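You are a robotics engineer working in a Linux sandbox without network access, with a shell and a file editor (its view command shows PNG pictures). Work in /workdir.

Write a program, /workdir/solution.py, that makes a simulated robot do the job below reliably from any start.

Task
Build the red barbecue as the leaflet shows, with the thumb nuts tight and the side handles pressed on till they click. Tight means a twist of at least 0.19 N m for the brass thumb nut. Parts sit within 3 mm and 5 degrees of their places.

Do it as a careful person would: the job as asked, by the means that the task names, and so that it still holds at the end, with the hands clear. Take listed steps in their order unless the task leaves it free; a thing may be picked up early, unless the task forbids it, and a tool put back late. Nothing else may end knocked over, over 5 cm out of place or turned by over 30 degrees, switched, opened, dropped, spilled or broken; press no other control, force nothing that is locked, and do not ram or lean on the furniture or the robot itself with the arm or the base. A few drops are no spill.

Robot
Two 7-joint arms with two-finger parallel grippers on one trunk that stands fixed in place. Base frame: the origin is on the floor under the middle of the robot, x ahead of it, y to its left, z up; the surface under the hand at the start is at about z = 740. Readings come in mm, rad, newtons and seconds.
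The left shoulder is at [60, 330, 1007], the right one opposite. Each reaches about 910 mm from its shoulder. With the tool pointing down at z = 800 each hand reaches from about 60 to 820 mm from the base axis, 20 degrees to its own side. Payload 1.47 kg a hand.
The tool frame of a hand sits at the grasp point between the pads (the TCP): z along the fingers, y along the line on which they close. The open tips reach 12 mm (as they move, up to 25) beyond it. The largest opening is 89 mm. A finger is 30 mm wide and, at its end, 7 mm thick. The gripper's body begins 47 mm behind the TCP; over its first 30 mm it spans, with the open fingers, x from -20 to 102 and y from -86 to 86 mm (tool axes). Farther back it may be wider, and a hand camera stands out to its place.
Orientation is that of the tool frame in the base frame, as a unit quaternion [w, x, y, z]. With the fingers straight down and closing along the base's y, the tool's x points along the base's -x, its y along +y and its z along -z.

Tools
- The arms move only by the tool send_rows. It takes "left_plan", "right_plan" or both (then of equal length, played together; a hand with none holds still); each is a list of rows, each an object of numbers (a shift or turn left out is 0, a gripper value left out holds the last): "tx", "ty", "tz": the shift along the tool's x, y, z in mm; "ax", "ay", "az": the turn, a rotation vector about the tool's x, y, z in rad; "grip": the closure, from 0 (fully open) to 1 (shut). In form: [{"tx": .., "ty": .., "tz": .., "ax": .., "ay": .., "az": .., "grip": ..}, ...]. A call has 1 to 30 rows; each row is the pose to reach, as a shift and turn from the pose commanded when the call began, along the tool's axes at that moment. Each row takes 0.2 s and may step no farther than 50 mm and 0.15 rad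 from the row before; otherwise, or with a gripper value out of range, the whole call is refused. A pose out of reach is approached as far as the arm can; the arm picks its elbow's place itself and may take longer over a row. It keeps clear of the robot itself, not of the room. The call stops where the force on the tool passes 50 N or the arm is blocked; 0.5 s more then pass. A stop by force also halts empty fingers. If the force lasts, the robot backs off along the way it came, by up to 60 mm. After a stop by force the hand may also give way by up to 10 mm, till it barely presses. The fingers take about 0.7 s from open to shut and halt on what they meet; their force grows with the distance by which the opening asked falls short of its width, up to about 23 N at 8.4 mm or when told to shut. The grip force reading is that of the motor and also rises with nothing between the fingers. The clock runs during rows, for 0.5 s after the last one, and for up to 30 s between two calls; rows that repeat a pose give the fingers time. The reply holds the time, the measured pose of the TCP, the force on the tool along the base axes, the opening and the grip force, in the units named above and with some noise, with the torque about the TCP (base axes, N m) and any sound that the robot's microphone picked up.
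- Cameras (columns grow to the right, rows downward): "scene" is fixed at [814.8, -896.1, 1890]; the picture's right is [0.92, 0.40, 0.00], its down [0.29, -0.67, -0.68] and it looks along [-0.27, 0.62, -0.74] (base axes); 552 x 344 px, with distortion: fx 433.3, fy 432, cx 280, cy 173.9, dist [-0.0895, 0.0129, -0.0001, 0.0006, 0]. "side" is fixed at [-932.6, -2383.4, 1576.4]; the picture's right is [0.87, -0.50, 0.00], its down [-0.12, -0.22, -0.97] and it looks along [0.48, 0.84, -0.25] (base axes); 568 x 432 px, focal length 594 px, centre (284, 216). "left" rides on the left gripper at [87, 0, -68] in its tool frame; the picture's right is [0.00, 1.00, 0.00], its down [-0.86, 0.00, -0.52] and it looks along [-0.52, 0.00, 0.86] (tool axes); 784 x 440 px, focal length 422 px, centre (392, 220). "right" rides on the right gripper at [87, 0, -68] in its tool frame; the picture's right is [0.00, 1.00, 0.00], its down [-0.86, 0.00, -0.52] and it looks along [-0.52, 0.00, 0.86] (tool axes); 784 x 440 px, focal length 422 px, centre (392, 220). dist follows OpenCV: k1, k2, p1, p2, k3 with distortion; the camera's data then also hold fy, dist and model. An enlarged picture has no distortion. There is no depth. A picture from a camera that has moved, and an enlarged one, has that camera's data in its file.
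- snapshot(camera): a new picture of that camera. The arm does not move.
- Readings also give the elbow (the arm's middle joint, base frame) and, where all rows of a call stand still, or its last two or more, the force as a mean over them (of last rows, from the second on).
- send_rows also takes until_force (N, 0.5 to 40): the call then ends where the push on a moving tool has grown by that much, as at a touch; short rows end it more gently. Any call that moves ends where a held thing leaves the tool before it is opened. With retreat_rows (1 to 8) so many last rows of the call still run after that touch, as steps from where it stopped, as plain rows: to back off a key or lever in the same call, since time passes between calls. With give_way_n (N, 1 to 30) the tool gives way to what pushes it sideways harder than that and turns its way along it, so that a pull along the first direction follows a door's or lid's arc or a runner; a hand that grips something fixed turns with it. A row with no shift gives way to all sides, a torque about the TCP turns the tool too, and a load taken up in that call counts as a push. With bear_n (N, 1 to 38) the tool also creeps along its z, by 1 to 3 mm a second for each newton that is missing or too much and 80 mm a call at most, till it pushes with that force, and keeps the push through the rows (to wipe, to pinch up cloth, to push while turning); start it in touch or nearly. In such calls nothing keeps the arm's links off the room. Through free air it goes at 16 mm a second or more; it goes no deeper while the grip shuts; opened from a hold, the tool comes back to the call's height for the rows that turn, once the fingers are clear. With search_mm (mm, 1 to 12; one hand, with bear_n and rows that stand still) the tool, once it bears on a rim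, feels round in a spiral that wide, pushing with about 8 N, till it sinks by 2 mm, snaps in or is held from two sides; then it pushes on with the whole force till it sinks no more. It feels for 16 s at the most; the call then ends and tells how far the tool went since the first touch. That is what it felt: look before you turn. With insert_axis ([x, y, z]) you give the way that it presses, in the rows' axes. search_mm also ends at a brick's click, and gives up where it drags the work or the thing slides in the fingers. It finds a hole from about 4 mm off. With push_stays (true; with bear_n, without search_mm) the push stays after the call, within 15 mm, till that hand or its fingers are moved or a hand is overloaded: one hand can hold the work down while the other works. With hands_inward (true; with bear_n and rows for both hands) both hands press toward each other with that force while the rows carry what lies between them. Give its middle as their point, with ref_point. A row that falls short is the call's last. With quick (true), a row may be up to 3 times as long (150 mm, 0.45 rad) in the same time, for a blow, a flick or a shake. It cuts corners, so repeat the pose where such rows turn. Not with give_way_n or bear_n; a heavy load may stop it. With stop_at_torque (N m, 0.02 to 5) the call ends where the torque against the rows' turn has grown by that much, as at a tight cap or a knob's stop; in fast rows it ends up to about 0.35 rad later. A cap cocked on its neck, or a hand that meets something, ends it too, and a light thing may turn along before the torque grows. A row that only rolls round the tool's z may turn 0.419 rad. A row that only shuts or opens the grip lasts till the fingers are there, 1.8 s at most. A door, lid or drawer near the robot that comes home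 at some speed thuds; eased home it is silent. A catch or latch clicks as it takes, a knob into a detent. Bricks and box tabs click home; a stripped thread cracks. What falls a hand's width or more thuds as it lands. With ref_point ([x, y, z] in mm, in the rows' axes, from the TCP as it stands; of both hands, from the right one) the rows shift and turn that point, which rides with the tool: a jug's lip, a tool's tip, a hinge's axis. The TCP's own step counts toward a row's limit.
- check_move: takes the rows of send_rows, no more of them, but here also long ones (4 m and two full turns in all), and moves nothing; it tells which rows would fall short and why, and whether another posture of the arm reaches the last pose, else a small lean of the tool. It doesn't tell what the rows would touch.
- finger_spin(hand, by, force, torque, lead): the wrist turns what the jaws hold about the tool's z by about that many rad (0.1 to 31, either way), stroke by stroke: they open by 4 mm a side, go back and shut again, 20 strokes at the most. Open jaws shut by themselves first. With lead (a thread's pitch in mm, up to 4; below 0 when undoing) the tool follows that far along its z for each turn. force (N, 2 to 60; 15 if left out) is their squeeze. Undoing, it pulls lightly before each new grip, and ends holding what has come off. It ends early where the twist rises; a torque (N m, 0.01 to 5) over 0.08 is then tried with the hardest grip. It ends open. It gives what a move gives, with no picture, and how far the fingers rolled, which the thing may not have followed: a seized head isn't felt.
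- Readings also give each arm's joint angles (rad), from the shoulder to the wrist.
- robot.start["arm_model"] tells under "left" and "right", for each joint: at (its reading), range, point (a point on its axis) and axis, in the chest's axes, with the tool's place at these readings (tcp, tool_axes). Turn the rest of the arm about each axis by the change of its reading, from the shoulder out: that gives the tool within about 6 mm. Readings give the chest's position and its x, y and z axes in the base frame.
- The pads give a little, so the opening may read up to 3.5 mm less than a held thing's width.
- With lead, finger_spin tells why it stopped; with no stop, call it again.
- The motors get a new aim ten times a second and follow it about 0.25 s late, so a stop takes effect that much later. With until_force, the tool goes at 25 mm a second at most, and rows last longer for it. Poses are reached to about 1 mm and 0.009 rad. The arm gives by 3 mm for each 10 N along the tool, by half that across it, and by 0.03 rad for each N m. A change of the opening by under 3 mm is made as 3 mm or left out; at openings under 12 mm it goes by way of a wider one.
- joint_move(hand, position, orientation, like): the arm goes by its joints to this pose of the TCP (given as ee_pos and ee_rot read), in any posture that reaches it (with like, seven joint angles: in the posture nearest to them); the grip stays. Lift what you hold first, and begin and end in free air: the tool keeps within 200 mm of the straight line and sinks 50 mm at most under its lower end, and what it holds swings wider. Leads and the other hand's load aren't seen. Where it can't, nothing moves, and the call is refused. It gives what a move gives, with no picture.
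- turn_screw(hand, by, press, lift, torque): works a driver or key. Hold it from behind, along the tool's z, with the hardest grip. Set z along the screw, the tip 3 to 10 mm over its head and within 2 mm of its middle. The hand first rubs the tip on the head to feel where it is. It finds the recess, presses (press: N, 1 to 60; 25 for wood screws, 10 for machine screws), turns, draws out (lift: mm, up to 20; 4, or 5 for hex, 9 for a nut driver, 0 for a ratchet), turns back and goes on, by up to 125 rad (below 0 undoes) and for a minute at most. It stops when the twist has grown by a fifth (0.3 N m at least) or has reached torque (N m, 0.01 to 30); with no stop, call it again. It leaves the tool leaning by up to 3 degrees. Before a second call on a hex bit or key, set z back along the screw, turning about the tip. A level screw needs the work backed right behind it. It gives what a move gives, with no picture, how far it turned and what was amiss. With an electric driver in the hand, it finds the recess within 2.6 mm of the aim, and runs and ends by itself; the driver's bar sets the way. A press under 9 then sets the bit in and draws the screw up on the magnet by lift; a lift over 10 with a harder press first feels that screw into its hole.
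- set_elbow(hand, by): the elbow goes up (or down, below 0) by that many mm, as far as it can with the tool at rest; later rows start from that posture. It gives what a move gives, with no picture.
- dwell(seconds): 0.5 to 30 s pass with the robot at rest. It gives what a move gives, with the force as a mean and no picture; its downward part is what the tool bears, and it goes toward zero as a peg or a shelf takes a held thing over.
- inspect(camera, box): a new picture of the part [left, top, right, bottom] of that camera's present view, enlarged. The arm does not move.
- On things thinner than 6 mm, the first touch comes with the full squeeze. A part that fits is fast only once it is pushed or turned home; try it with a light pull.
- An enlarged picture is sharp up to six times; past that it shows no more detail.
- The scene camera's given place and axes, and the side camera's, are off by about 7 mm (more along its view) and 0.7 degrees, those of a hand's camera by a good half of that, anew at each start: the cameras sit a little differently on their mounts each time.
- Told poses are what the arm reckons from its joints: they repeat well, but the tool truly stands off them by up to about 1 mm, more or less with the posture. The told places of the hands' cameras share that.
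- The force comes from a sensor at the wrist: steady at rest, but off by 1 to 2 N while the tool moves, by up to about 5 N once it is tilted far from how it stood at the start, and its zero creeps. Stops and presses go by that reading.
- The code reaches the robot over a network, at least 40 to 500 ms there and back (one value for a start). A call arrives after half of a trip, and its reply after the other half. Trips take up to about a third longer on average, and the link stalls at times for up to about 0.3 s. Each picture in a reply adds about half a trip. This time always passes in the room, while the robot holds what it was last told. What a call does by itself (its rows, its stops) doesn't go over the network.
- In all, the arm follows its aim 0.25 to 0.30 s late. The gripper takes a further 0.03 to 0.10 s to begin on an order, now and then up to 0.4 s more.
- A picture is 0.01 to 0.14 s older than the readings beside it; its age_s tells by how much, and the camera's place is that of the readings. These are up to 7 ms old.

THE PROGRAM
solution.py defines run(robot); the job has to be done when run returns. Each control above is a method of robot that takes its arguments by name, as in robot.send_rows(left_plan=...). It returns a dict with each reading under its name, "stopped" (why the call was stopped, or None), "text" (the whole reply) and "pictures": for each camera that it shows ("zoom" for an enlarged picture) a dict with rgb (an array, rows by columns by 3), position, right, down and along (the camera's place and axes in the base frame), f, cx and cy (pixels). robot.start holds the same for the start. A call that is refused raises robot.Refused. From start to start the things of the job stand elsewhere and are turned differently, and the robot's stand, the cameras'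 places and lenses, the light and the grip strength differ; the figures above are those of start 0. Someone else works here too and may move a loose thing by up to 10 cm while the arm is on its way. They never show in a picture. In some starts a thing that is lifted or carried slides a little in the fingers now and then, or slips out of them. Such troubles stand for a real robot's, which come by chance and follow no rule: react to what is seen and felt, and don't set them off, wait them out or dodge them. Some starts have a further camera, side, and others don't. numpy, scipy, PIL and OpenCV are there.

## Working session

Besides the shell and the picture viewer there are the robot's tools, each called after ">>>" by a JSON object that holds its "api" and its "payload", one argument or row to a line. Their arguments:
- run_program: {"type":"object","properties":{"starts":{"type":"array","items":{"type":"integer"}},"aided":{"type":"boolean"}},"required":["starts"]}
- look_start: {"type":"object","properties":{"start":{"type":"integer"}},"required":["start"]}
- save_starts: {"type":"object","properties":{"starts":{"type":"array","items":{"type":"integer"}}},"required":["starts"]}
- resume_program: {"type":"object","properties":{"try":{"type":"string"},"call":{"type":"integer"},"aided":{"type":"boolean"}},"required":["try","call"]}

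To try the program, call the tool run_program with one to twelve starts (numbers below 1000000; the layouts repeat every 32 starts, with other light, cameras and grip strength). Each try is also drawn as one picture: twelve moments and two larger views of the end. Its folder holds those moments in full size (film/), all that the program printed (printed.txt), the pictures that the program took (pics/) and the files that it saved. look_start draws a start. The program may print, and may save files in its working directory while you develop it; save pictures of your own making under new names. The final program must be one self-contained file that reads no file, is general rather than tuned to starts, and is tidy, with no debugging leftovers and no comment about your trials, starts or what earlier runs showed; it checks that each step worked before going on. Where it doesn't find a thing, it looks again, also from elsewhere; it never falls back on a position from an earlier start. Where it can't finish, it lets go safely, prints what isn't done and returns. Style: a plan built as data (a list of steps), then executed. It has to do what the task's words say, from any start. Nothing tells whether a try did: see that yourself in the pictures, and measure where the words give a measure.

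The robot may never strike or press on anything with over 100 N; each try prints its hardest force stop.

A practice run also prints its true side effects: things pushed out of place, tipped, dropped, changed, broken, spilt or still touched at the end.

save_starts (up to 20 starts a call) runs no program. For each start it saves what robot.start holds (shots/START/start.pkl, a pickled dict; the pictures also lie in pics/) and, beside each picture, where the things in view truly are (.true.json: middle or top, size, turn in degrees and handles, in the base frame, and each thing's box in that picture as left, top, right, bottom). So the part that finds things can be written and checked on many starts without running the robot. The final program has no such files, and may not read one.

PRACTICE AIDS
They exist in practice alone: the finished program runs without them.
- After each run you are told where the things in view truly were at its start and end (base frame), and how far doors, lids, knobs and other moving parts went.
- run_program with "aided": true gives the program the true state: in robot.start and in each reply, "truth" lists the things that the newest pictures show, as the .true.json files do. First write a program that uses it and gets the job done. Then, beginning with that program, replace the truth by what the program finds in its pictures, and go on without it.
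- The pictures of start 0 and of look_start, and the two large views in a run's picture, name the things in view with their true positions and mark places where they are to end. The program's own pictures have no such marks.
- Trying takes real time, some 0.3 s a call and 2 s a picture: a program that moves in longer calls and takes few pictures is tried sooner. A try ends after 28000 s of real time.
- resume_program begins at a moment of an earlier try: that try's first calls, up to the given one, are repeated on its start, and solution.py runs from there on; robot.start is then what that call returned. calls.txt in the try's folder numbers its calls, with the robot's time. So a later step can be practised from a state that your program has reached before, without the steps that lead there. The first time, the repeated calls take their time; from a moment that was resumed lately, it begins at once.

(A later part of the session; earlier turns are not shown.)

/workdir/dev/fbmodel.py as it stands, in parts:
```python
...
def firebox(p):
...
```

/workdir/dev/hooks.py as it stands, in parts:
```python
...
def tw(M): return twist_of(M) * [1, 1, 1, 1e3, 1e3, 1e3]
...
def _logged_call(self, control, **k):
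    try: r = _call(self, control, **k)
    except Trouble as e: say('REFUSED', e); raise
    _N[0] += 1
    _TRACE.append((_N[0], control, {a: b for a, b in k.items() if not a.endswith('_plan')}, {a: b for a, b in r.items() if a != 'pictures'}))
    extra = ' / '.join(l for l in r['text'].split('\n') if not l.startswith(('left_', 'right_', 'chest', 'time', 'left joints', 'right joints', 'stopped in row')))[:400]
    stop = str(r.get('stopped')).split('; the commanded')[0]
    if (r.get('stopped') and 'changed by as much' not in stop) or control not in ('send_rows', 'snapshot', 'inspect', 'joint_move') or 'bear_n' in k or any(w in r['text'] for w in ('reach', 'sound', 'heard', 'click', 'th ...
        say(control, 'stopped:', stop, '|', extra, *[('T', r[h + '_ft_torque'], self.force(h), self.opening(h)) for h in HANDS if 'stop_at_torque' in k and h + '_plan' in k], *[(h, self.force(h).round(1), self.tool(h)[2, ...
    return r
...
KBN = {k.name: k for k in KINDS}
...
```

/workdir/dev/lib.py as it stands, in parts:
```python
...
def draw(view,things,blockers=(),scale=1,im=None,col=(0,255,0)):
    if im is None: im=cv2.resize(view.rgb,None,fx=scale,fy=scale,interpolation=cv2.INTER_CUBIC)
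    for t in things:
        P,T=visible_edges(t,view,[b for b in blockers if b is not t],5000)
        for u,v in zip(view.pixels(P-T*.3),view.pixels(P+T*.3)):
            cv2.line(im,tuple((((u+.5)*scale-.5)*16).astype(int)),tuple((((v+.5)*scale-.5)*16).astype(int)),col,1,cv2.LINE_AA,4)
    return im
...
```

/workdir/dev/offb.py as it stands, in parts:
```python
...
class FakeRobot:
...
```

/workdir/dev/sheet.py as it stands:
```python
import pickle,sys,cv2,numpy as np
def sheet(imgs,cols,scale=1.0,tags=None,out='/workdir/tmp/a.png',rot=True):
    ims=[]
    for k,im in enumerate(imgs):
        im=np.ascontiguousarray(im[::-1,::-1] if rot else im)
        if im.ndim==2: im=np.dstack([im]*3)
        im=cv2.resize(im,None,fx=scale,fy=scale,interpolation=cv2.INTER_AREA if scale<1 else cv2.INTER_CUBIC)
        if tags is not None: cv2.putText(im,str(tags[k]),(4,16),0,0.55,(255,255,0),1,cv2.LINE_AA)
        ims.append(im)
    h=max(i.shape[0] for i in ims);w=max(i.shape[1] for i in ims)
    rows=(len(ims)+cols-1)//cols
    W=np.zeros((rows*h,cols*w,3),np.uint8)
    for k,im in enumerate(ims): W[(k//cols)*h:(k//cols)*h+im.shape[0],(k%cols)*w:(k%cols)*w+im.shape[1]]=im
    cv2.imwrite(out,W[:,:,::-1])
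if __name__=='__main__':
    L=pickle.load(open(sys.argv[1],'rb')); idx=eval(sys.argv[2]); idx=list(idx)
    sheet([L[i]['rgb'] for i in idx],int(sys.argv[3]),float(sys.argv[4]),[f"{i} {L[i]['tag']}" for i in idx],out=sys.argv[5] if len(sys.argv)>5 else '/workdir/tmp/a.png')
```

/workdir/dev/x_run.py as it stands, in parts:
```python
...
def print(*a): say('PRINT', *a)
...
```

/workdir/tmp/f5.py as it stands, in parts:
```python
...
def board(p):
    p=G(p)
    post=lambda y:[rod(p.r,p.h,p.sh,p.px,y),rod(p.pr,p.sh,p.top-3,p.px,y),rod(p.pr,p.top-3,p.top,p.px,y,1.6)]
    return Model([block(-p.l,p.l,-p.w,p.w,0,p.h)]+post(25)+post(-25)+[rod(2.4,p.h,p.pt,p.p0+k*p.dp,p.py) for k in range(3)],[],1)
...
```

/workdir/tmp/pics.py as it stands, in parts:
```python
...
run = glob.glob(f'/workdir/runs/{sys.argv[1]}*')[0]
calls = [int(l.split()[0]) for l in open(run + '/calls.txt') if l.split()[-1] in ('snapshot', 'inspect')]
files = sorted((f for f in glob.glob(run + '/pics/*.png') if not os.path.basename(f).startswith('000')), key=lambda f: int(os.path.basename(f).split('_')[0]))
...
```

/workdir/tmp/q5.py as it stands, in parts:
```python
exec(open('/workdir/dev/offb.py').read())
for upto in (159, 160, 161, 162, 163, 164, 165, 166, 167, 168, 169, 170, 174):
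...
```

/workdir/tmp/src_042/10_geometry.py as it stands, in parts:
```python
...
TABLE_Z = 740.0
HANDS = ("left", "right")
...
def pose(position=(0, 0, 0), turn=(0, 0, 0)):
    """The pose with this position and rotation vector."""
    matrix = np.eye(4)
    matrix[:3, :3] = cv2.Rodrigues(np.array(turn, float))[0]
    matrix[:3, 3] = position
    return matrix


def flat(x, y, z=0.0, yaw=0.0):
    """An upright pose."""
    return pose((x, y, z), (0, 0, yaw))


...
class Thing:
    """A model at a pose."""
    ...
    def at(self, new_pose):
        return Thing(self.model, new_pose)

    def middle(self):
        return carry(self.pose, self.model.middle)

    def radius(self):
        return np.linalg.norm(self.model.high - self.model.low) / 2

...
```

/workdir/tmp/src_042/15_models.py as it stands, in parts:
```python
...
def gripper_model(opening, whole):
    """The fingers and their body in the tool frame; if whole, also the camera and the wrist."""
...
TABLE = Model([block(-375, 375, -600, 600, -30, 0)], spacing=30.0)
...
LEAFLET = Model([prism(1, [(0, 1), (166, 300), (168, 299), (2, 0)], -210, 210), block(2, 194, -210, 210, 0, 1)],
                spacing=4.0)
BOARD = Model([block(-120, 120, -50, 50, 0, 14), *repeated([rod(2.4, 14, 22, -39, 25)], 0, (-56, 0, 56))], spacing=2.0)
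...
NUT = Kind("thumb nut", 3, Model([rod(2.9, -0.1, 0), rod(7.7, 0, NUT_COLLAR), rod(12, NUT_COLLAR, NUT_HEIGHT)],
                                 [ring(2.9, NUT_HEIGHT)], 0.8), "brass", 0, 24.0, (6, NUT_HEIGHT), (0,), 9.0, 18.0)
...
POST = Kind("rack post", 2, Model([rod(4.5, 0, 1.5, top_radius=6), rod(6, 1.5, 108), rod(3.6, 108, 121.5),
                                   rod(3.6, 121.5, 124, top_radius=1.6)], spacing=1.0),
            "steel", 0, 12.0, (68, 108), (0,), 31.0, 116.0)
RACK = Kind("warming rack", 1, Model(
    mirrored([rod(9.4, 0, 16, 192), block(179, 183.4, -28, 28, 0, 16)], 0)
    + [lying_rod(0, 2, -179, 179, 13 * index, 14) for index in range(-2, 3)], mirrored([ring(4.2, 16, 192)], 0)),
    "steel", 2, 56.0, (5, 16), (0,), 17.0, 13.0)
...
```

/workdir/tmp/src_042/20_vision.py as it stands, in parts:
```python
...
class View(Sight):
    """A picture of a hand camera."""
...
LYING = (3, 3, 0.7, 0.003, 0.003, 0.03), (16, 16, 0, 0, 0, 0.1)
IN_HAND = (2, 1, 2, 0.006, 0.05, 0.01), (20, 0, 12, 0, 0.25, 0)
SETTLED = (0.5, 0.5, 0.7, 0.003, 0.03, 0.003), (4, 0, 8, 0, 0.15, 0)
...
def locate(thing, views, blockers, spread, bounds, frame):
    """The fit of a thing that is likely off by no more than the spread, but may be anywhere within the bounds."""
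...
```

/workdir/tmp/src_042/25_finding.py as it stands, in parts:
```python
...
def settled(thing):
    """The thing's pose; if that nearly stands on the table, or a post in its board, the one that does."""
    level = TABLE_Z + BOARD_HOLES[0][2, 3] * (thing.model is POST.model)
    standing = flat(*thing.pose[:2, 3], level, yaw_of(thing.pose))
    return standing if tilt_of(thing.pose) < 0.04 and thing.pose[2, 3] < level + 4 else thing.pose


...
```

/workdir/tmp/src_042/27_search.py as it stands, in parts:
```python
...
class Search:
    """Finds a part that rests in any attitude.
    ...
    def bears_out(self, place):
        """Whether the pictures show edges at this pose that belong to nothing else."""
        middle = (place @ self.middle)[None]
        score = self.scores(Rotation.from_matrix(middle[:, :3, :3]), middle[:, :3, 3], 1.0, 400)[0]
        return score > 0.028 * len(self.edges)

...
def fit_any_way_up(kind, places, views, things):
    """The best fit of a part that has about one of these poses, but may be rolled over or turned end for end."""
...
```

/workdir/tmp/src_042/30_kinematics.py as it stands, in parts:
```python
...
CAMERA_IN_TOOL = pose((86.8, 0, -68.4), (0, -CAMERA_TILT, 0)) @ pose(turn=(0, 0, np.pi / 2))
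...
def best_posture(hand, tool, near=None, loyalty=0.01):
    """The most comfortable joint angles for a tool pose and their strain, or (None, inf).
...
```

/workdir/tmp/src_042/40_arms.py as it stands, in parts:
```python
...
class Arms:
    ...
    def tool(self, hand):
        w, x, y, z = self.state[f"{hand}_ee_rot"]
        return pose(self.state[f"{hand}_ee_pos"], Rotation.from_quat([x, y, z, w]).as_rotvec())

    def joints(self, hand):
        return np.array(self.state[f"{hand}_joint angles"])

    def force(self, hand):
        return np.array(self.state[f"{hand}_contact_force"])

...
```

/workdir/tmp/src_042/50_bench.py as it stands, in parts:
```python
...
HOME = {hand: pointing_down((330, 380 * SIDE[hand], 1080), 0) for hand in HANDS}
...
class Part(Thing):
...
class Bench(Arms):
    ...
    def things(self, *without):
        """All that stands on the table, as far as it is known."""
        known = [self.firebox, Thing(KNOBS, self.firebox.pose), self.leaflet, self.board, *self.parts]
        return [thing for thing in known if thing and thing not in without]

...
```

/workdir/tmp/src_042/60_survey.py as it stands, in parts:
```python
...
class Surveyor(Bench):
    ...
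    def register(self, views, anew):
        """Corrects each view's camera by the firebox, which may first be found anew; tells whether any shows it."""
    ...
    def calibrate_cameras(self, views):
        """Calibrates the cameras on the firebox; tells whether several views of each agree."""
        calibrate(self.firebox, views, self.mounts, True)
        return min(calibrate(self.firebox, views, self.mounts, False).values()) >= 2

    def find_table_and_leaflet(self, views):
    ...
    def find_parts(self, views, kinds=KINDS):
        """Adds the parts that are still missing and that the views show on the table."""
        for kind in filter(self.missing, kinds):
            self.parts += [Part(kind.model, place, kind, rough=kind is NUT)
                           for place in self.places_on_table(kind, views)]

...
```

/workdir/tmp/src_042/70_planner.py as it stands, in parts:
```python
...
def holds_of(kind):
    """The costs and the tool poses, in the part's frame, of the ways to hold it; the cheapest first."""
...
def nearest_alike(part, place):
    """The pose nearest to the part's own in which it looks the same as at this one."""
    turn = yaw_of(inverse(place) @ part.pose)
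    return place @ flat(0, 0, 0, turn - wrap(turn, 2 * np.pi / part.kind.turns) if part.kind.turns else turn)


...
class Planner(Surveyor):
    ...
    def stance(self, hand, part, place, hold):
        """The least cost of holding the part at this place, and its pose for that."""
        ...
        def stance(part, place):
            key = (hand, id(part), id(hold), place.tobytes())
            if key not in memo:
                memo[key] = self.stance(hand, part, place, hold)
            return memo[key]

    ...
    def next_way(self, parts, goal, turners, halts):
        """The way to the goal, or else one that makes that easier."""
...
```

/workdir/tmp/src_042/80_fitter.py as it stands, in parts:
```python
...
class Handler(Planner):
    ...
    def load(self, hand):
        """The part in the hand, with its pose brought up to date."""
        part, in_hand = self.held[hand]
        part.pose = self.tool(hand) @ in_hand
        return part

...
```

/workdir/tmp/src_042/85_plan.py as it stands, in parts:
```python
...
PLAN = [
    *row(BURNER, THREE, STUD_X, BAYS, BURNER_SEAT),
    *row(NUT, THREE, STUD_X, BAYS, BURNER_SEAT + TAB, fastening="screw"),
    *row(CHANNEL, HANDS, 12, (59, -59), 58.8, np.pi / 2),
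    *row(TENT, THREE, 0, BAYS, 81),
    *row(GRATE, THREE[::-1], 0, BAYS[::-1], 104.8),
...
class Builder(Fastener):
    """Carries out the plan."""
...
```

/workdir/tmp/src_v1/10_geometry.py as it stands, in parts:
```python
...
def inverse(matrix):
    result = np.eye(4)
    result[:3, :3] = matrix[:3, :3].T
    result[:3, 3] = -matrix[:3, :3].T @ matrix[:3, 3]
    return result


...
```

View /workdir/tmp/a.png

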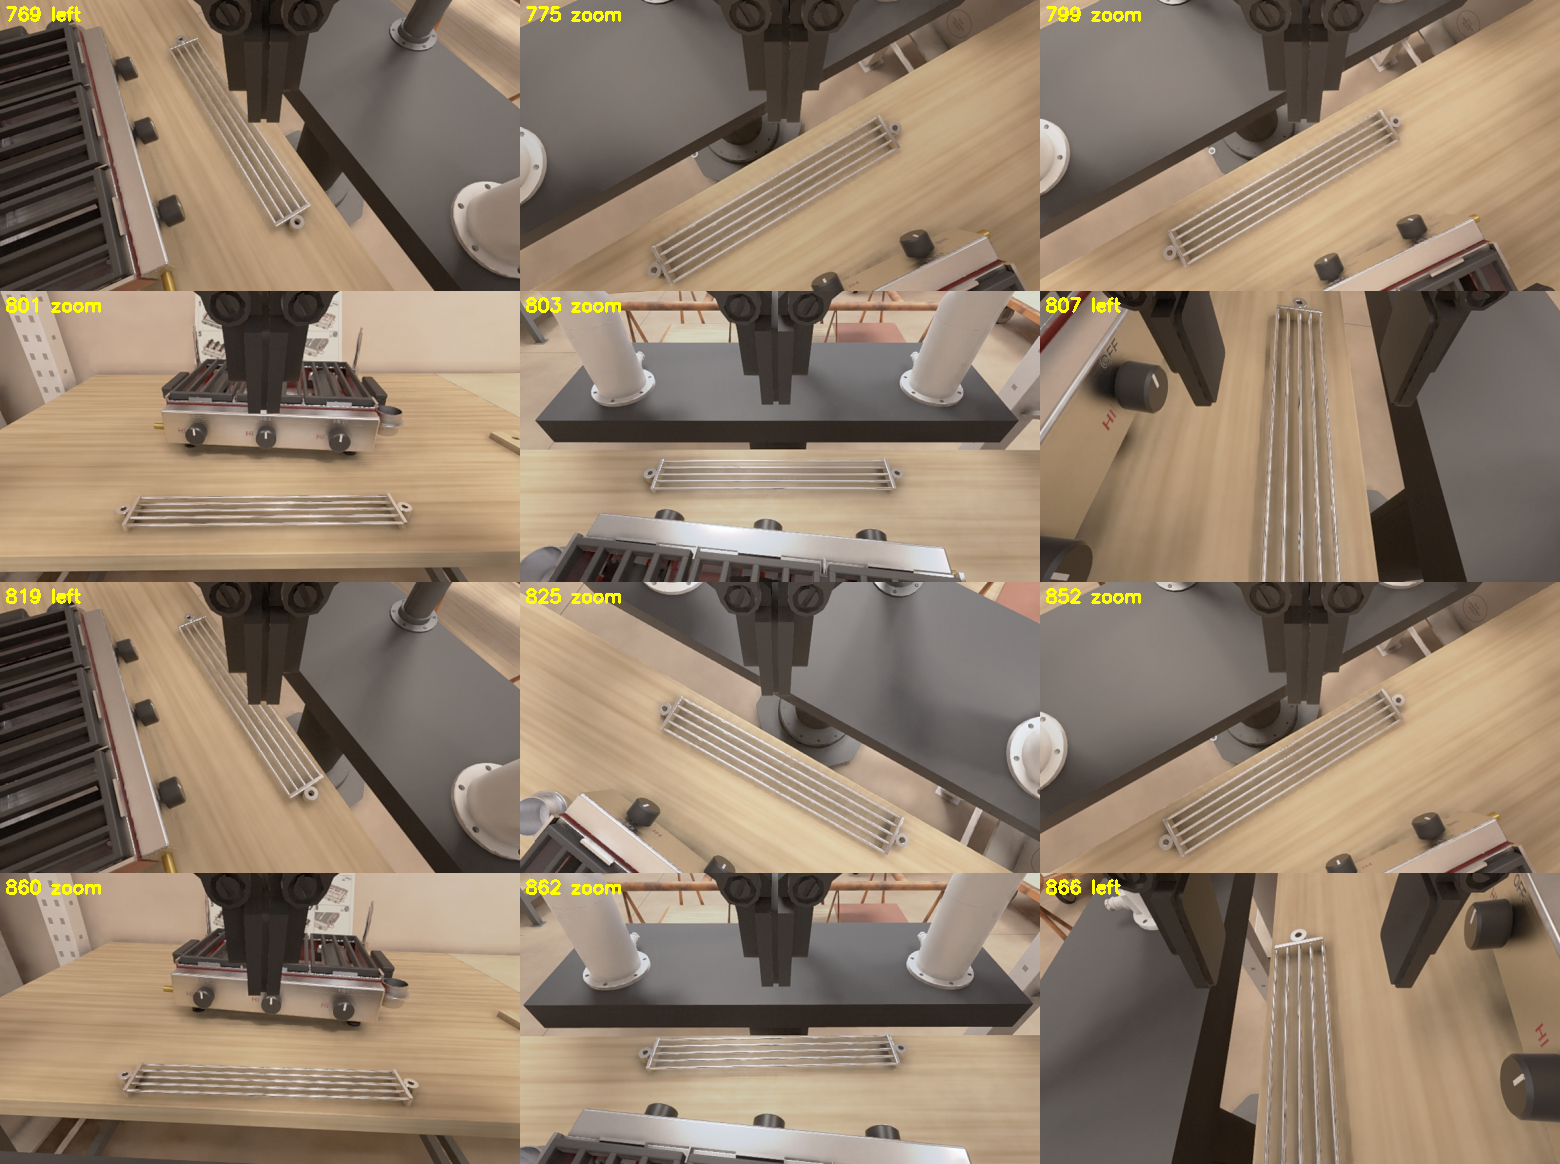

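```bash
cd /workdir && cat dev/lib.py dev/offb.py; cat tmp/show2.py; cat tmp/sum.sh
```

```text
import pickle,json,glob,os,sys,time
exec(compile(''.join(open(f).read() for f in sorted(glob.glob('/workdir/src/*.py'))),'/workdir/tmp/all.py','exec'))
open('/workdir/tmp/all.py','w').write(''.join(open(f).read() for f in sorted(glob.glob('/workdir/src/*.py'))))
sys.path.insert(0,'/workdir/dev')
from sheet import sheet
np.set_printoptions(suppress=True,linewidth=200,precision=2)
def truth(s): return json.load(open(f'/workdir/shots/{s%32}/pics/000_scene.true.json'))['things']
def truthF(s):
    t=[t for t in truth(s) if 'firebox' in t['name']][0]
    return flat(*t['centre'][:2],740,np.radians(t['yaw']+90))@flat(15,8.5)
def logviews(run,mounts=None):
    L=pickle.load(open(f'/workdir/runs/{run}/log.pkl','rb'))
    return [View(p,p['hand'],p['reading'][p['hand']+'_gripper_width'] if 'reading' in p else 88,np.eye(4) if mounts is None else mounts[p['hand']]) for p in L]
def draw(view,things,blockers=(),scale=1,im=None,col=(0,255,0)):
    if im is None: im=cv2.resize(view.rgb,None,fx=scale,fy=scale,interpolation=cv2.INTER_CUBIC)
    for t in things:
        P,T=visible_edges(t,view,[b for b in blockers if b is not t],5000)
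        for u,v in zip(view.pixels(P-T*.3),view.pixels(P+T*.3)):
            cv2.line(im,tuple((((u+.5)*scale-.5)*16).astype(int)),tuple((((v+.5)*scale-.5)*16).astype(int)),col,1,cv2.LINE_AA,4)
    return im
def tw(M): return twist_of(M)*[1,1,1,1e3,1e3,1e3]
def load_run(run):
    """state and views (dict by my call number) of a run"""
    d=glob.glob(f'/workdir/runs/{run}*')[0]; S=pickle.load(open(d+'/state.pkl','rb'))
    fs=[f for f in sorted(glob.glob(d+'/pics/*.png'),key=lambda f:int(os.path.basename(f).split('_')[0])) if not os.path.basename(f).startswith('000')]
    fs=fs[len(fs)-len(S['views']):]
    class Lazy(dict):
        def __missing__(self,n):
            k=[v['n'] for v in S['views']].index(n); v=S['views'][k]; T=v['told']
            pic=dict(rgb=np.ascontiguousarray(cv2.imread(fs[k])[:,:,::-1]),position=T[:3,3],right=T[:3,0],down=T[:3,1],along=T[:3,2],f=v['focal'],cx=v['centre'][0]+.5,cy=v['centre'][1]+.5)
            w=View(pic,v['hand'],S['mounts'][v['hand']],[Thing(gripper_model(round(v['opening']),False),v.get('tool',T@inverse(CAMERA_IN_TOOL)))]+([Thing(gripper_model(round(v['other'][1]),True),v['other'][0])] if 'other' in v else [])); w.n=n; w.file=fs[k]; self[n]=w; return w
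    S['ns']=[v['n'] for v in S['views']]
    return S,Lazy()
def replay(S,W,n):
    """thing, views, blockers, record of the part's locate that used view n"""
    K={k.name:k for k in KINDS}; f=[f for f in S['fits'] if n in f['ns'] and f['kind']][-1]
    views=[W[m] for m in f['ns']]
    for v,c in zip(views,f['cams']): v.camera=c
    for v,m in zip(views,f.get('before',[])): v.before=m and W[m]
    bl=[]
    for name,T in f['blockers']: bl+=[Thing(FIREBOX,T),Thing(KNOBS,T)] if name=='firebox' else [Part(K[name].model,T,K[name])]
    bl+=[Thing(LEAFLET,S['leaflet'])]
    k=K[f['kind'][0]]; return Part(k.model,f['start'],k),views,bl,f
"""offline Builder at a checkpoint of a run"""
exec(open('/workdir/dev/lib.py').read())
KBN = {k.name: k for k in KINDS}
class FakeRobot:
    class Refused(Exception): pass
    def __init__(self, start): self.start = start
def builder_at(run, key, upto=None):
    d = glob.glob(f'/workdir/runs/{run}*')[0]; CK = pickle.load(open(d + '/ck.pkl', 'rb')); S = CK[key]; st = {}
    for n, c, k, r in pickle.load(open(d + '/state.pkl', 'rb'))['trace']:
        if n <= (upto or key): st.update(r)
    b = Builder(FakeRobot(st))
    b.mounts = S['mounts']; b.firebox = Thing(FIREBOX, S['firebox']); b.table = Thing(TABLE, S['table']); b.leaflet = Thing(LEAFLET, S['leaflet']); b.board = S['board'] is not None and Thing(BOARD, S['board']) or None
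    b.parts = [Part(KBN[n].model, T, KBN[n], None if m is None else PLAN[m], m is not None) for n, T, m in S['parts']]
    if upto is None: b.aim = S['aim']
    for p, f in zip(b.parts, S.get('fastened', [])): p.fastened = f
    for p in b.parts: p.rough = p.kind is NUT and not p.step and not b.in_firebox(p)
    b.source = S.get('source')
    if S.get('part'):
        i, n, T = S['part']; b.part = b.parts[i] if i is not None else Part(KBN[n].model, T, KBN[n])
    b.held = {h: (b.parts[i], T) for h, (i, T) in S.get('held', {}).items()}
    return b
def nm(b, t): return getattr(getattr(t, 'kind', None), 'name', None) or {id(FIREBOX): 'firebox', id(KNOBS): 'knobs', id(LEAFLET): 'leaflet', id(BOARD): 'board', id(WALL_AND_SHELF): 'wall', id(PEDESTAL): 'pedestal'}[id(t.model)]
def why(b, hand, tool, joints=None):
    joints, strain = (joints, 0) if joints is not None else best_posture(hand, tool)
    if joints is None: return 'no posture'
    g = b.gripper(hand, tool); limb = limb_points(hand, joints)
    return 'strain %.2f' % strain, [(nm(b, t), round(clearance(g, [t], 30))) for t in b.obstacles() if clearance(g, [t], 30) < 30], 'limb', [(nm(b, t), round(t.distance(limb, 100) - 62)) for t in b.obstacles() if t.distance(limb, 100) < 92 and t not in b.pedestals], 'off', round(b.elbow_room(hand, tool, joints))
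exec(open('/workdir/dev/lib.py').read())
# show2.py RUN:n ... : views with the last part fit that used them and the firebox of that fit
K={k.name:k for k in KINDS}; ims=[]; R={}
for a in sys.argv[1:]:
    run,n=a.split(':'); plain=n.endswith('p'); n=int(n.rstrip('p'))
    if run not in R: R[run]=load_run(run)
    S,W=R[run]; v=W[n]; im=v.rgb.copy()
    if not plain:
        t,views,bl,f=replay(S,W,n); t=t.at(f['pose']); fb=[b for b in bl if b.model is FIREBOX]
        im=draw(v,fb,bl+[t],im=im,col=(0,160,255)); im=draw(v,[t],bl,im=im)
    im=cv2.resize(im,(784,440)); cv2.putText(im,str(n),(5,20),0,.7,(255,255,0),2); ims.append(im)
while len(ims)%2: ims.append(ims[0]*0)
cv2.imwrite('/workdir/tmp/a.png',np.vstack([np.hstack(ims[i:i+2]) for i in range(0,len(ims),2)])[:,:,::-1])
#!/bin/bash
# sum.sh RUN : troubles and ends of a batch
cd /workdir; for d in runs/$1*; do echo "## $d $(grep -h 'END\|memory' $d/dev.txt | sed 's/=== //' | tr '\n' ' ')"
awk '/=== STEP/{step=$4} /TROUBLE|PRINT (Stop|Not)|Traceback|Error|PASS|review lost \[\(|missing \[\(/{print step": "$0}' $d/dev.txt | sed 's/stopped in row/row/; s/; the commanded pose.*//; s/np.float64//g; s/array//g; s/  */ /g; s/=== TROUBLE/T/; s/ t [0-9]* cpu.*//; s/arm was stopped on its way//' | cut -c1-${2:-150} | head -${3:-25}; done
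```

```bash
cd /workdir && cat > dev/rebuild.py <<'E'
"""state of a clean run, rebuilt from its pictures"""
exec(open('/workdir/dev/offb.py').read())
class Clean:
    def __init__(s, run):
        s.d = glob.glob(f'/workdir/runs/{run}*')[0]
        calls = [int(l.split()[0]) for l in open(s.d + '/calls.txt') if l.split()[-1] in ('snapshot', 'inspect')]
        files = sorted((f for f in glob.glob(s.d + '/pics/*.png') if not os.path.basename(f).startswith('000')), key=lambda f: int(os.path.basename(f).split('_')[0]))
        s.file = dict(zip(calls, files)); s.mounts = {h: np.eye(4) for h in HANDS}
    def view(s, n, hand=None, opening=0):
        f = s.file[n]; p = json.load(open(f[:-3] + 'json')); p['rgb'] = np.ascontiguousarray(cv2.imread(f)[:, :, ::-1])
        hand = hand or f.split('_')[-1][:-4]; v = View(p, hand, s.mounts[hand], [])
        v.grippers = [Thing(gripper_model(round(opening), False), v.told @ inverse(CAMERA_IN_TOOL))]; v.n = n; return v
    def builder(s, x, y, deg):
        st = {}
        for h in HANDS:
            q = Rotation.from_matrix(HOME[h][:3, :3]).as_quat()
            st.update({h + '_ee_pos': HOME[h][:3, 3], h + '_ee_rot': [q[3], *q[:3]], h + '_joint angles': best_posture(h, HOME[h])[0], h + '_gripper_width': 0, h + '_contact_force': [0, 0, 0]})
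        b = Builder(FakeRobot(st)); cache = s.d + '/rebuilt.pkl'
        b.firebox.pose = flat(x, y, 740, np.radians(deg + 90)) @ flat(15, 8.5)
        b.leaflet = Thing(LEAFLET, b.firebox.pose @ flat(150, 0)); b.table = Thing(TABLE, flat(*b.firebox.pose[:2, 3], TABLE_Z))
        if not os.path.exists(cache):
            views = [s.view(n) for n in itertools.takewhile(lambda n: 'zoom' not in s.file[n], s.file)]
            b.calibrate_cameras(views); b.find_table_and_leaflet(views); b.find_parts(views)
            pickle.dump((b.mounts, b.firebox.pose, b.table.pose, b.leaflet.pose, b.board.pose, [(p.kind.name, p.pose) for p in b.parts]), open(cache, 'wb'))
        b.mounts, b.firebox.pose, b.table.pose, b.leaflet.pose, board, parts = pickle.load(open(cache, 'rb'))
        b.board = Thing(BOARD, board); b.parts = [Part(KBN[n].model, T, KBN[n], rough=n == NUT.name) for n, T in parts]; s.mounts = b.mounts
        return b
def do_steps(b, upto):
    for step in PLAN[:upto]:
        p = next(p for p in b.parts if p.kind is step.kind and not p.step); p.pose, p.step, p.fastened, p.rough = b.firebox.pose @ step.seat, step, True, False
def write_ck(b, folder, n):
    pickle.dump({n: dict(n=n, note='STEP', time=0, aim=None, mounts=b.mounts, firebox=b.firebox.pose, table=b.table.pose, leaflet=b.leaflet.pose, board=b.board.pose,
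        parts=[(p.kind.name, p.pose, PLAN.index(p.step) if p.step else None) for p in b.parts], fastened=[p.fastened for p in b.parts])}, open(folder + '/ck.pkl', 'wb'))
E
sed -i 's/; b.aim = S\[.aim.\]$/; b.aim = S["aim"] or b.aim/' dev/hooks.py && grep -n "b.aim = " dev/hooks.py | cut -c1-60
cat > tmp/r1.py <<'E'
exec(open('/workdir/dev/rebuild.py').read())
C = Clean('042_start296'); b = C.builder(566, -35, -96); do_steps(b, 19)
rack = [p for p in b.parts if p.kind is RACK][0]; print(tw(b.firebox.pose), tw(b.table.pose), tw(b.leaflet.pose), tw(rack.pose), {h: tw(m) for h, m in b.mounts.items()})
write_ck(b, C.d, 705)
goal = b.firebox.pose @ PLAN[19].seat
w = b.next_way([rack], goal, (), []); print(w.cost, w.hand, w.hold.round(2), tw(w.end), w.dragged)
for hand in HANDS:
  for cost, hold in holds_of(RACK):
    a, e = b.stance(hand, rack, rack.pose, hold)[0], b.stance(hand, rack, goal, hold)[0]
    if cost < 1.5 and abs(hold[0,3]) < 40 and (np.isfinite(a) or np.isfinite(e)): print(hand, '%.2f lean %.2f take %.2f set %.2f' % (cost, np.arcsin(hold[2, 0]), a, e))
E
time python3 tmp/r1.py
```

```text
39:    b.parts = [Part(KBN[n].model, T, KBN[n], None if m is
[ 581.62  -27.74  739.79   -0.16   -0.33 -104.35] [608.96 -26.49 740.    -0.    -0.    -0.72] [764.33 -27.05 740.     0.     0.   -21.2 ] [ 325.45  -17.34  740.      0.      0.   1561.23] {'left': array([ 2.21,  6.1 ,  5.57, -3.66, -8.36,  4.69]), 'right': array([-1.91,  0.54, -4.91,  1.36, -2.09,  3.01])}
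1.209200705604144 right [[ 0.76  0.   -0.64  3.46]
 [-0.   -1.   -0.    0.  ]
 [-0.64  0.   -0.76 30.88]
 [ 0.    0.    0.    1.  ]] [  692.96   -39.37   922.83     0.13    -0.39 -1675.15] False
left 0.36 lean -0.30 take 0.71 set inf
left 0.36 lean 0.30 take 0.79 set inf
left 0.48 lean -0.40 take 0.42 set inf
left 0.48 lean 0.40 take 0.50 set inf
left 0.60 lean -0.50 take 0.15 set inf
left 0.60 lean 0.50 take 0.23 set inf
left 0.72 lean -0.60 take 0.06 set inf
left 0.72 lean 0.60 take 0.13 set inf
left 0.84 lean -0.70 take 0.62 set 0.48
left 0.84 lean 0.70 take 0.54 set 0.46
left 0.96 lean -0.80 take inf set 0.23
left 0.96 lean 0.80 take 0.39 set 0.21
left 1.08 lean -0.90 take inf set 0.15
left 1.08 lean 0.90 take 0.27 set 0.14
left 1.20 lean -1.00 take inf set 0.14
left 1.20 lean 1.00 take 0.27 set 0.13
left 1.32 lean -1.10 take inf set 0.14
left 1.32 lean 1.10 take 0.27 set 0.13
left 1.44 lean -1.20 take inf set 1.50
left 1.44 lean 1.20 take inf set 1.49
right 0.36 lean -0.30 take 0.84 set 0.34
right 0.36 lean 0.30 take 0.86 set 0.31
right 0.48 lean -0.40 take 0.69 set 0.10
right 0.48 lean 0.40 take 0.75 set 0.07
right 0.60 lean -0.50 take 0.59 set 0.06
right 0.60 lean 0.50 take 0.70 set 0.04
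right 0.72 lean -0.60 take 0.57 set 0.07
right 0.72 lean 0.60 take 0.65 set 0.04
right 0.84 lean -0.70 take 0.30 set 0.07
right 0.84 lean 0.70 take 0.37 set 0.05
right 0.96 lean -0.80 take inf set 0.07
right 0.96 lean 0.80 take 0.22 set 0.05
right 1.08 lean -0.90 take inf set 0.08
right 1.08 lean 0.90 take 0.09 set 0.06
right 1.20 lean -1.00 take inf set 0.09
right 1.20 lean 1.00 take 0.08 set 0.07
right 1.32 lean -1.10 take inf set 0.09
right 1.32 lean 1.10 take 0.08 set 0.08
right 1.44 lean -1.20 take inf set 1.44
right 1.44 lean 1.20 take 1.75 set 1.43
real	0m58.850s
user	0m57.771s
sys	0m0.864s
```

```bash
cd /workdir && cat > tmp/r2.py <<'E'
exec(open('/workdir/dev/rebuild.py').read())
C = Clean('042_start296'); b = C.builder(566, -35, -96); do_steps(b, 19)
rack = [p for p in b.parts if p.kind is RACK][0]; goal = b.firebox.pose @ PLAN[19].seat
v = C.view(712, opening=66); tool = v.grippers[0].pose; print('tool', tw(tool), 'lean', np.arcsin(tool[2, 0]))
r = locate(rack, [v], b.things(rack), *LYING, pose(rack.middle())); print('hover', r.match, r.weakest, tw(r.pose)); rack.pose = r.pose
lean = np.arcsin(tool[2, 0])
hold = min((h for c, h in holds_of(RACK) if c < 1.5), key=lambda h: abs(np.arcsin(h[2, 0]) - lean))
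in_hand = inverse(hold); ims = []
before = C.view(707, 'left')
for k, (a, z) in enumerate(((721, 723), (727, 728), (733, 734), (739, 740), (745, 746))):
    views = [C.view(a, opening=54), C.view(z, 'left')]; tool = views[0].grippers[0].pose
    views[1].grippers.append(Thing(gripper_model(54, True), tool))
    b.held = {'right': (rack, in_hand)}
    print('reg', b.register(views, True), tw(b.firebox.pose)); views[1].before = before
    rack.pose = tool @ in_hand; seat = nearest_alike(rack, b.firebox.pose @ PLAN[19].seat)
    frame = tool @ flat(0, 0, 15)
    r = locate(rack, views, b.things(rack), *(SETTLED if k else IN_HAND), frame)
    print(a, 'believed', tw(inverse(seat) @ rack.pose), 'seen', tw(inverse(seat) @ r.pose), '%.2f %.2f' % (r.match, r.weakest))
    rack.pose = r.pose; in_hand = inverse(tool) @ r.pose
    if k in (0, 1, 4): ims += [draw(v, [rack] + [p for p in b.parts if p.kind is POST], b.things()) for v in views]
cv2.imwrite('/workdir/tmp/a.png', np.vstack([np.hstack([cv2.resize(i, (784, 440)) for i in ims[i:i+2]]) for i in range(0, len(ims), 2)])[:, :, ::-1])
E
time python3 tmp/r2.py
```

```text
tool [ 326.58  -16.14  883.96 1820.2  1809.51 -669.63] lean -0.7031954985263074
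hover 0.6463524937180518 0.44850902479346844 [ 325.51  -19.02  739.69    1.11   -1.05 1560.  ]
reg True [ 582.28  -29.83  739.79   -0.16   -0.33 -106.99]
721 believed [-1.18  1.19 36.65 -3.22 -5.5   6.09] seen [ 2.78  1.78 35.5  -0.28  2.87  5.77] 0.60 0.59
reg True [ 582.06  -29.97  739.79   -0.16   -0.33 -110.05]
727 believed [-0.68  1.08 -0.74  3.42  4.37  7.69] seen [ 0.16  1.   -0.72  1.46  6.68  9.86] 0.62 0.62
reg True [ 582.49  -30.12  739.79   -0.16   -0.33 -108.67]
733 believed [ 0.21 -0.15 -0.23  1.19  5.59  1.06] seen [ 0.1  -0.19 -0.   -0.35  6.87 -0.64] 0.63 0.64
reg True [ 582.05  -30.04  739.79   -0.16   -0.33 -107.66]
739 believed [-0.37  0.99 -0.08 -0.27  7.96 -1.57] seen [-0.47  0.93 -0.35  0.36  5.63  1.79] 0.62 0.61
reg True [ 582.5   -30.18  739.79   -0.16   -0.33 -104.71]
745 believed [ -1.13 -10.78  -0.26   4.38   5.51   6.24] seen [ -1.35 -11.    -0.29   5.64   6.45   4.23] 0.66 0.63
real	0m8.559s
user	0m8.071s
sys	0m0.623s
```

View /workdir/tmp/a.png

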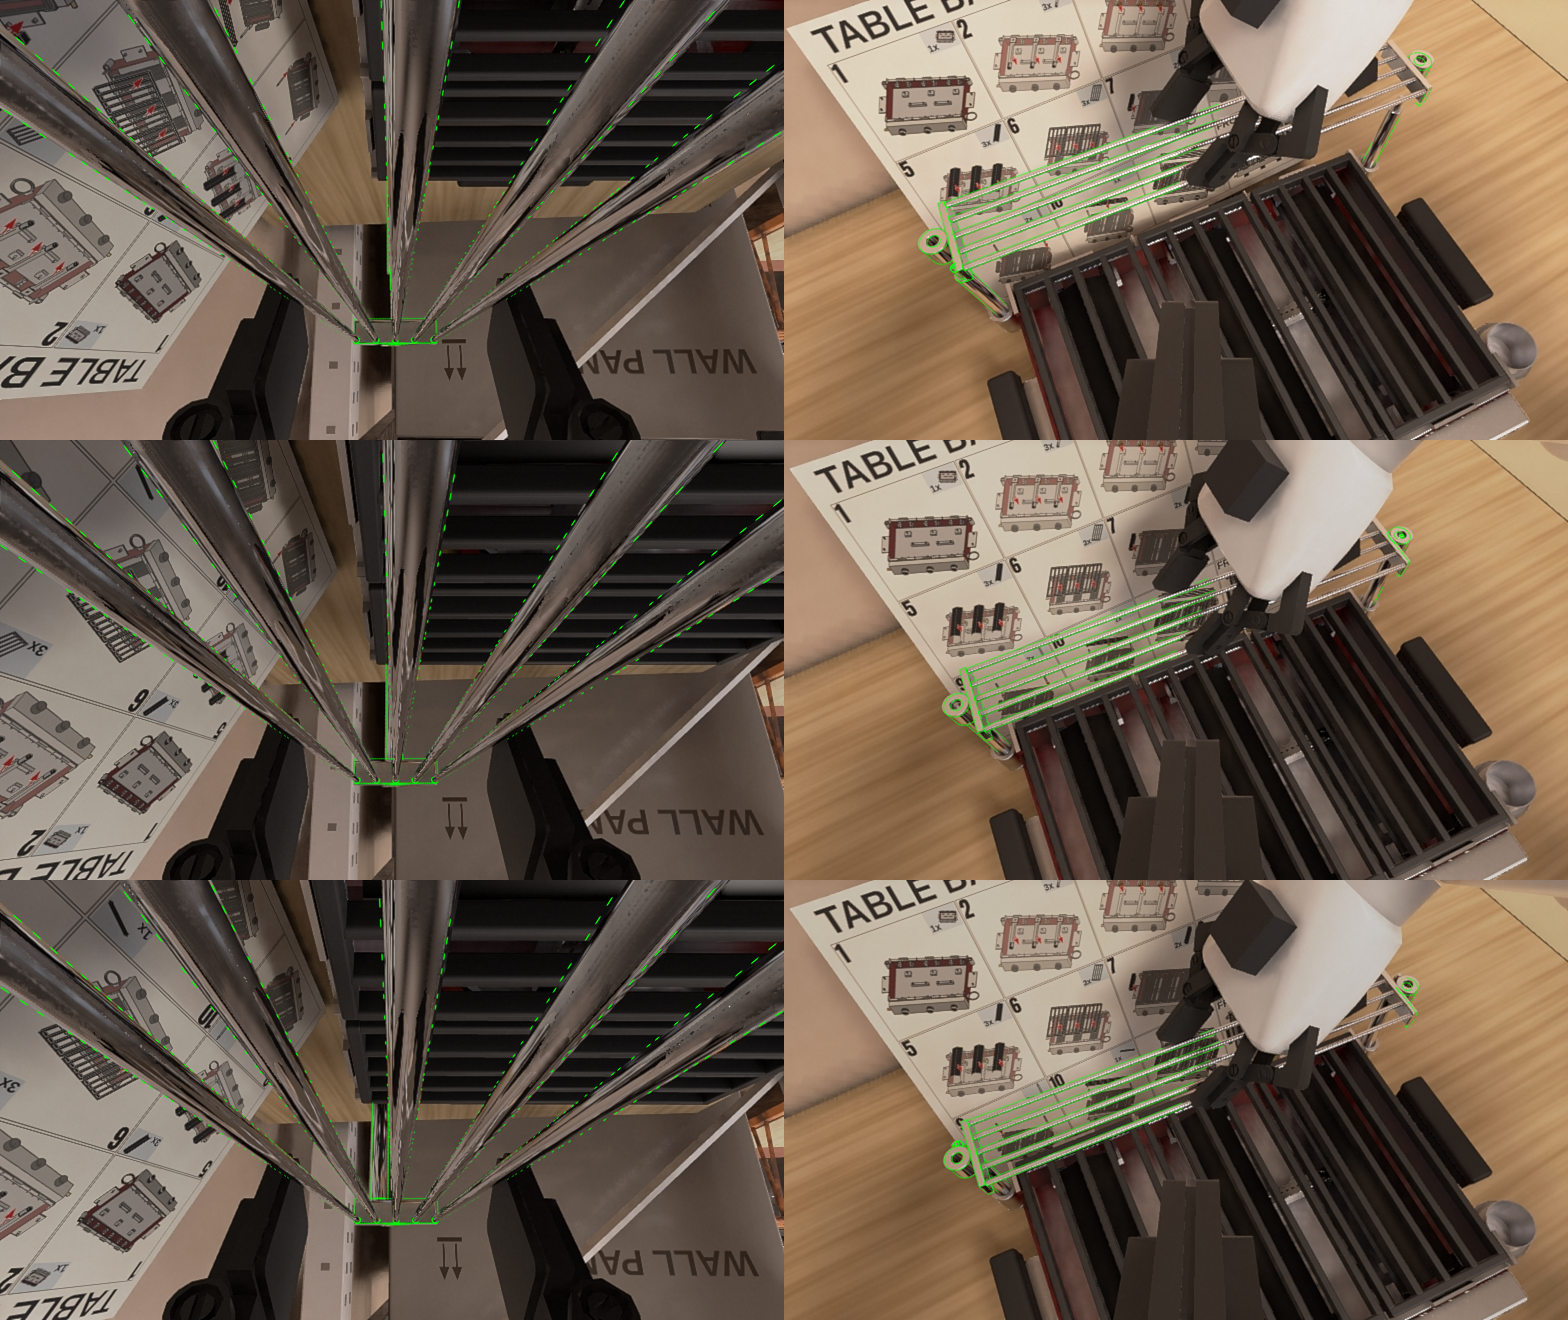

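```bash
cd /workdir && cat > tmp/r3.py <<'E'
exec(open('/workdir/dev/rebuild.py').read())
C = Clean('042_start296'); b = C.builder(566, -35, -96); do_steps(b, 19)
rack = [p for p in b.parts if p.kind is RACK][0]; ims = []
print([(n, C.file[n].split('_')[-1][:-4]) for n in C.file if 755 < n < 1000])
for ns, h in (((799, 801, 803), 807), ((852, 860, 862), 866)):
    views = [C.view(n, 'left') for n in ns]; things = b.things(rack); centre = rack.middle()
    search = Search(RACK, views, [b.table, *things], centre[2])
    places = search.places(centre, np.full(3, 25 + rack.radius() / 3), 3)
    seen = fit_any_way_up(RACK, places + [rack.pose], views, things); print(tw(seen.pose), seen.match, seen.weakest, search.bears_out(seen.pose))
    rack.pose = settled(rack.at(seen.pose))
    v = C.view(h, opening=66); tool = v.grippers[0].pose; print('tool', tw(tool), 'lean', np.arcsin(tool[2, 0]), 'roll', np.arcsin(tool[2, 1]))
    r = locate(rack, [v], b.things(rack), *LYING, pose(rack.middle())); print('hover', r.match, r.weakest, tw(r.pose)); rack.pose = r.pose
    ims += [draw(views[0], [rack]), draw(v, [rack])]
cv2.imwrite('/workdir/tmp/a.png', np.vstack([np.hstack([cv2.resize(i, (784, 440)) for i in ims[i:i+2]]) for i in range(0, len(ims), 2)])[:, :, ::-1])
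E
time python3 tmp/r3.py
```

```text
[(761, 'left'), (763, 'left'), (769, 'left'), (771, 'left'), (773, 'left'), (775, 'zoom'), (799, 'zoom'), (801, 'zoom'), (803, 'zoom'), (807, 'left'), (815, 'left'), (817, 'left'), (819, 'left'), (821, 'right'), (823, 'right'), (825, 'zoom'), (828, 'zoom'), (852, 'zoom'), (860, 'zoom'), (862, 'zoom'), (866, 'left'), (874, 'left'), (876, 'left'), (878, 'left'), (880, 'right'), (882, 'right'), (884, 'zoom'), (907, 'zoom'), (909, 'zoom'), (934, 'zoom'), (958, 'zoom'), (960, 'zoom'), (962, 'zoom'), (965, 'zoom'), (969, 'right'), (977, 'left'), (980, 'left'), (982, 'left'), (985, 'right'), (987, 'zoom'), (989, 'zoom')]
[ 321.52   -5.51  739.63  -14.59   -9.64 1568.53] 0.4387179922373369 0.34027904973172113 True
tool [  316.43    40.09   899.39 -2141.19 -2140.52   131.56] lean 0.017163645809169237 roll -0.1399362242206718
hover 0.5345021612162905 0.4810920469336462 [ 308.48   -9.01  737.48   -0.92    0.48 1568.22]
[ 270.81   -0.44  772.19 1453.78 1474.25 1040.46] 0.4463008293157363 0.2669145234627255 True
tool [  314.84    23.87   902.59  2101.36 -2061.62  -256.46] lean 0.0070930107896719635 roll 0.2547549171821941
hover 0.5827317507463863 0.17622000845987051 [ 256.72  -15.03  772.07 1446.59 1472.88 1046.28]
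real	0m15.724s
user	0m16.173s
sys	0m0.303s
```

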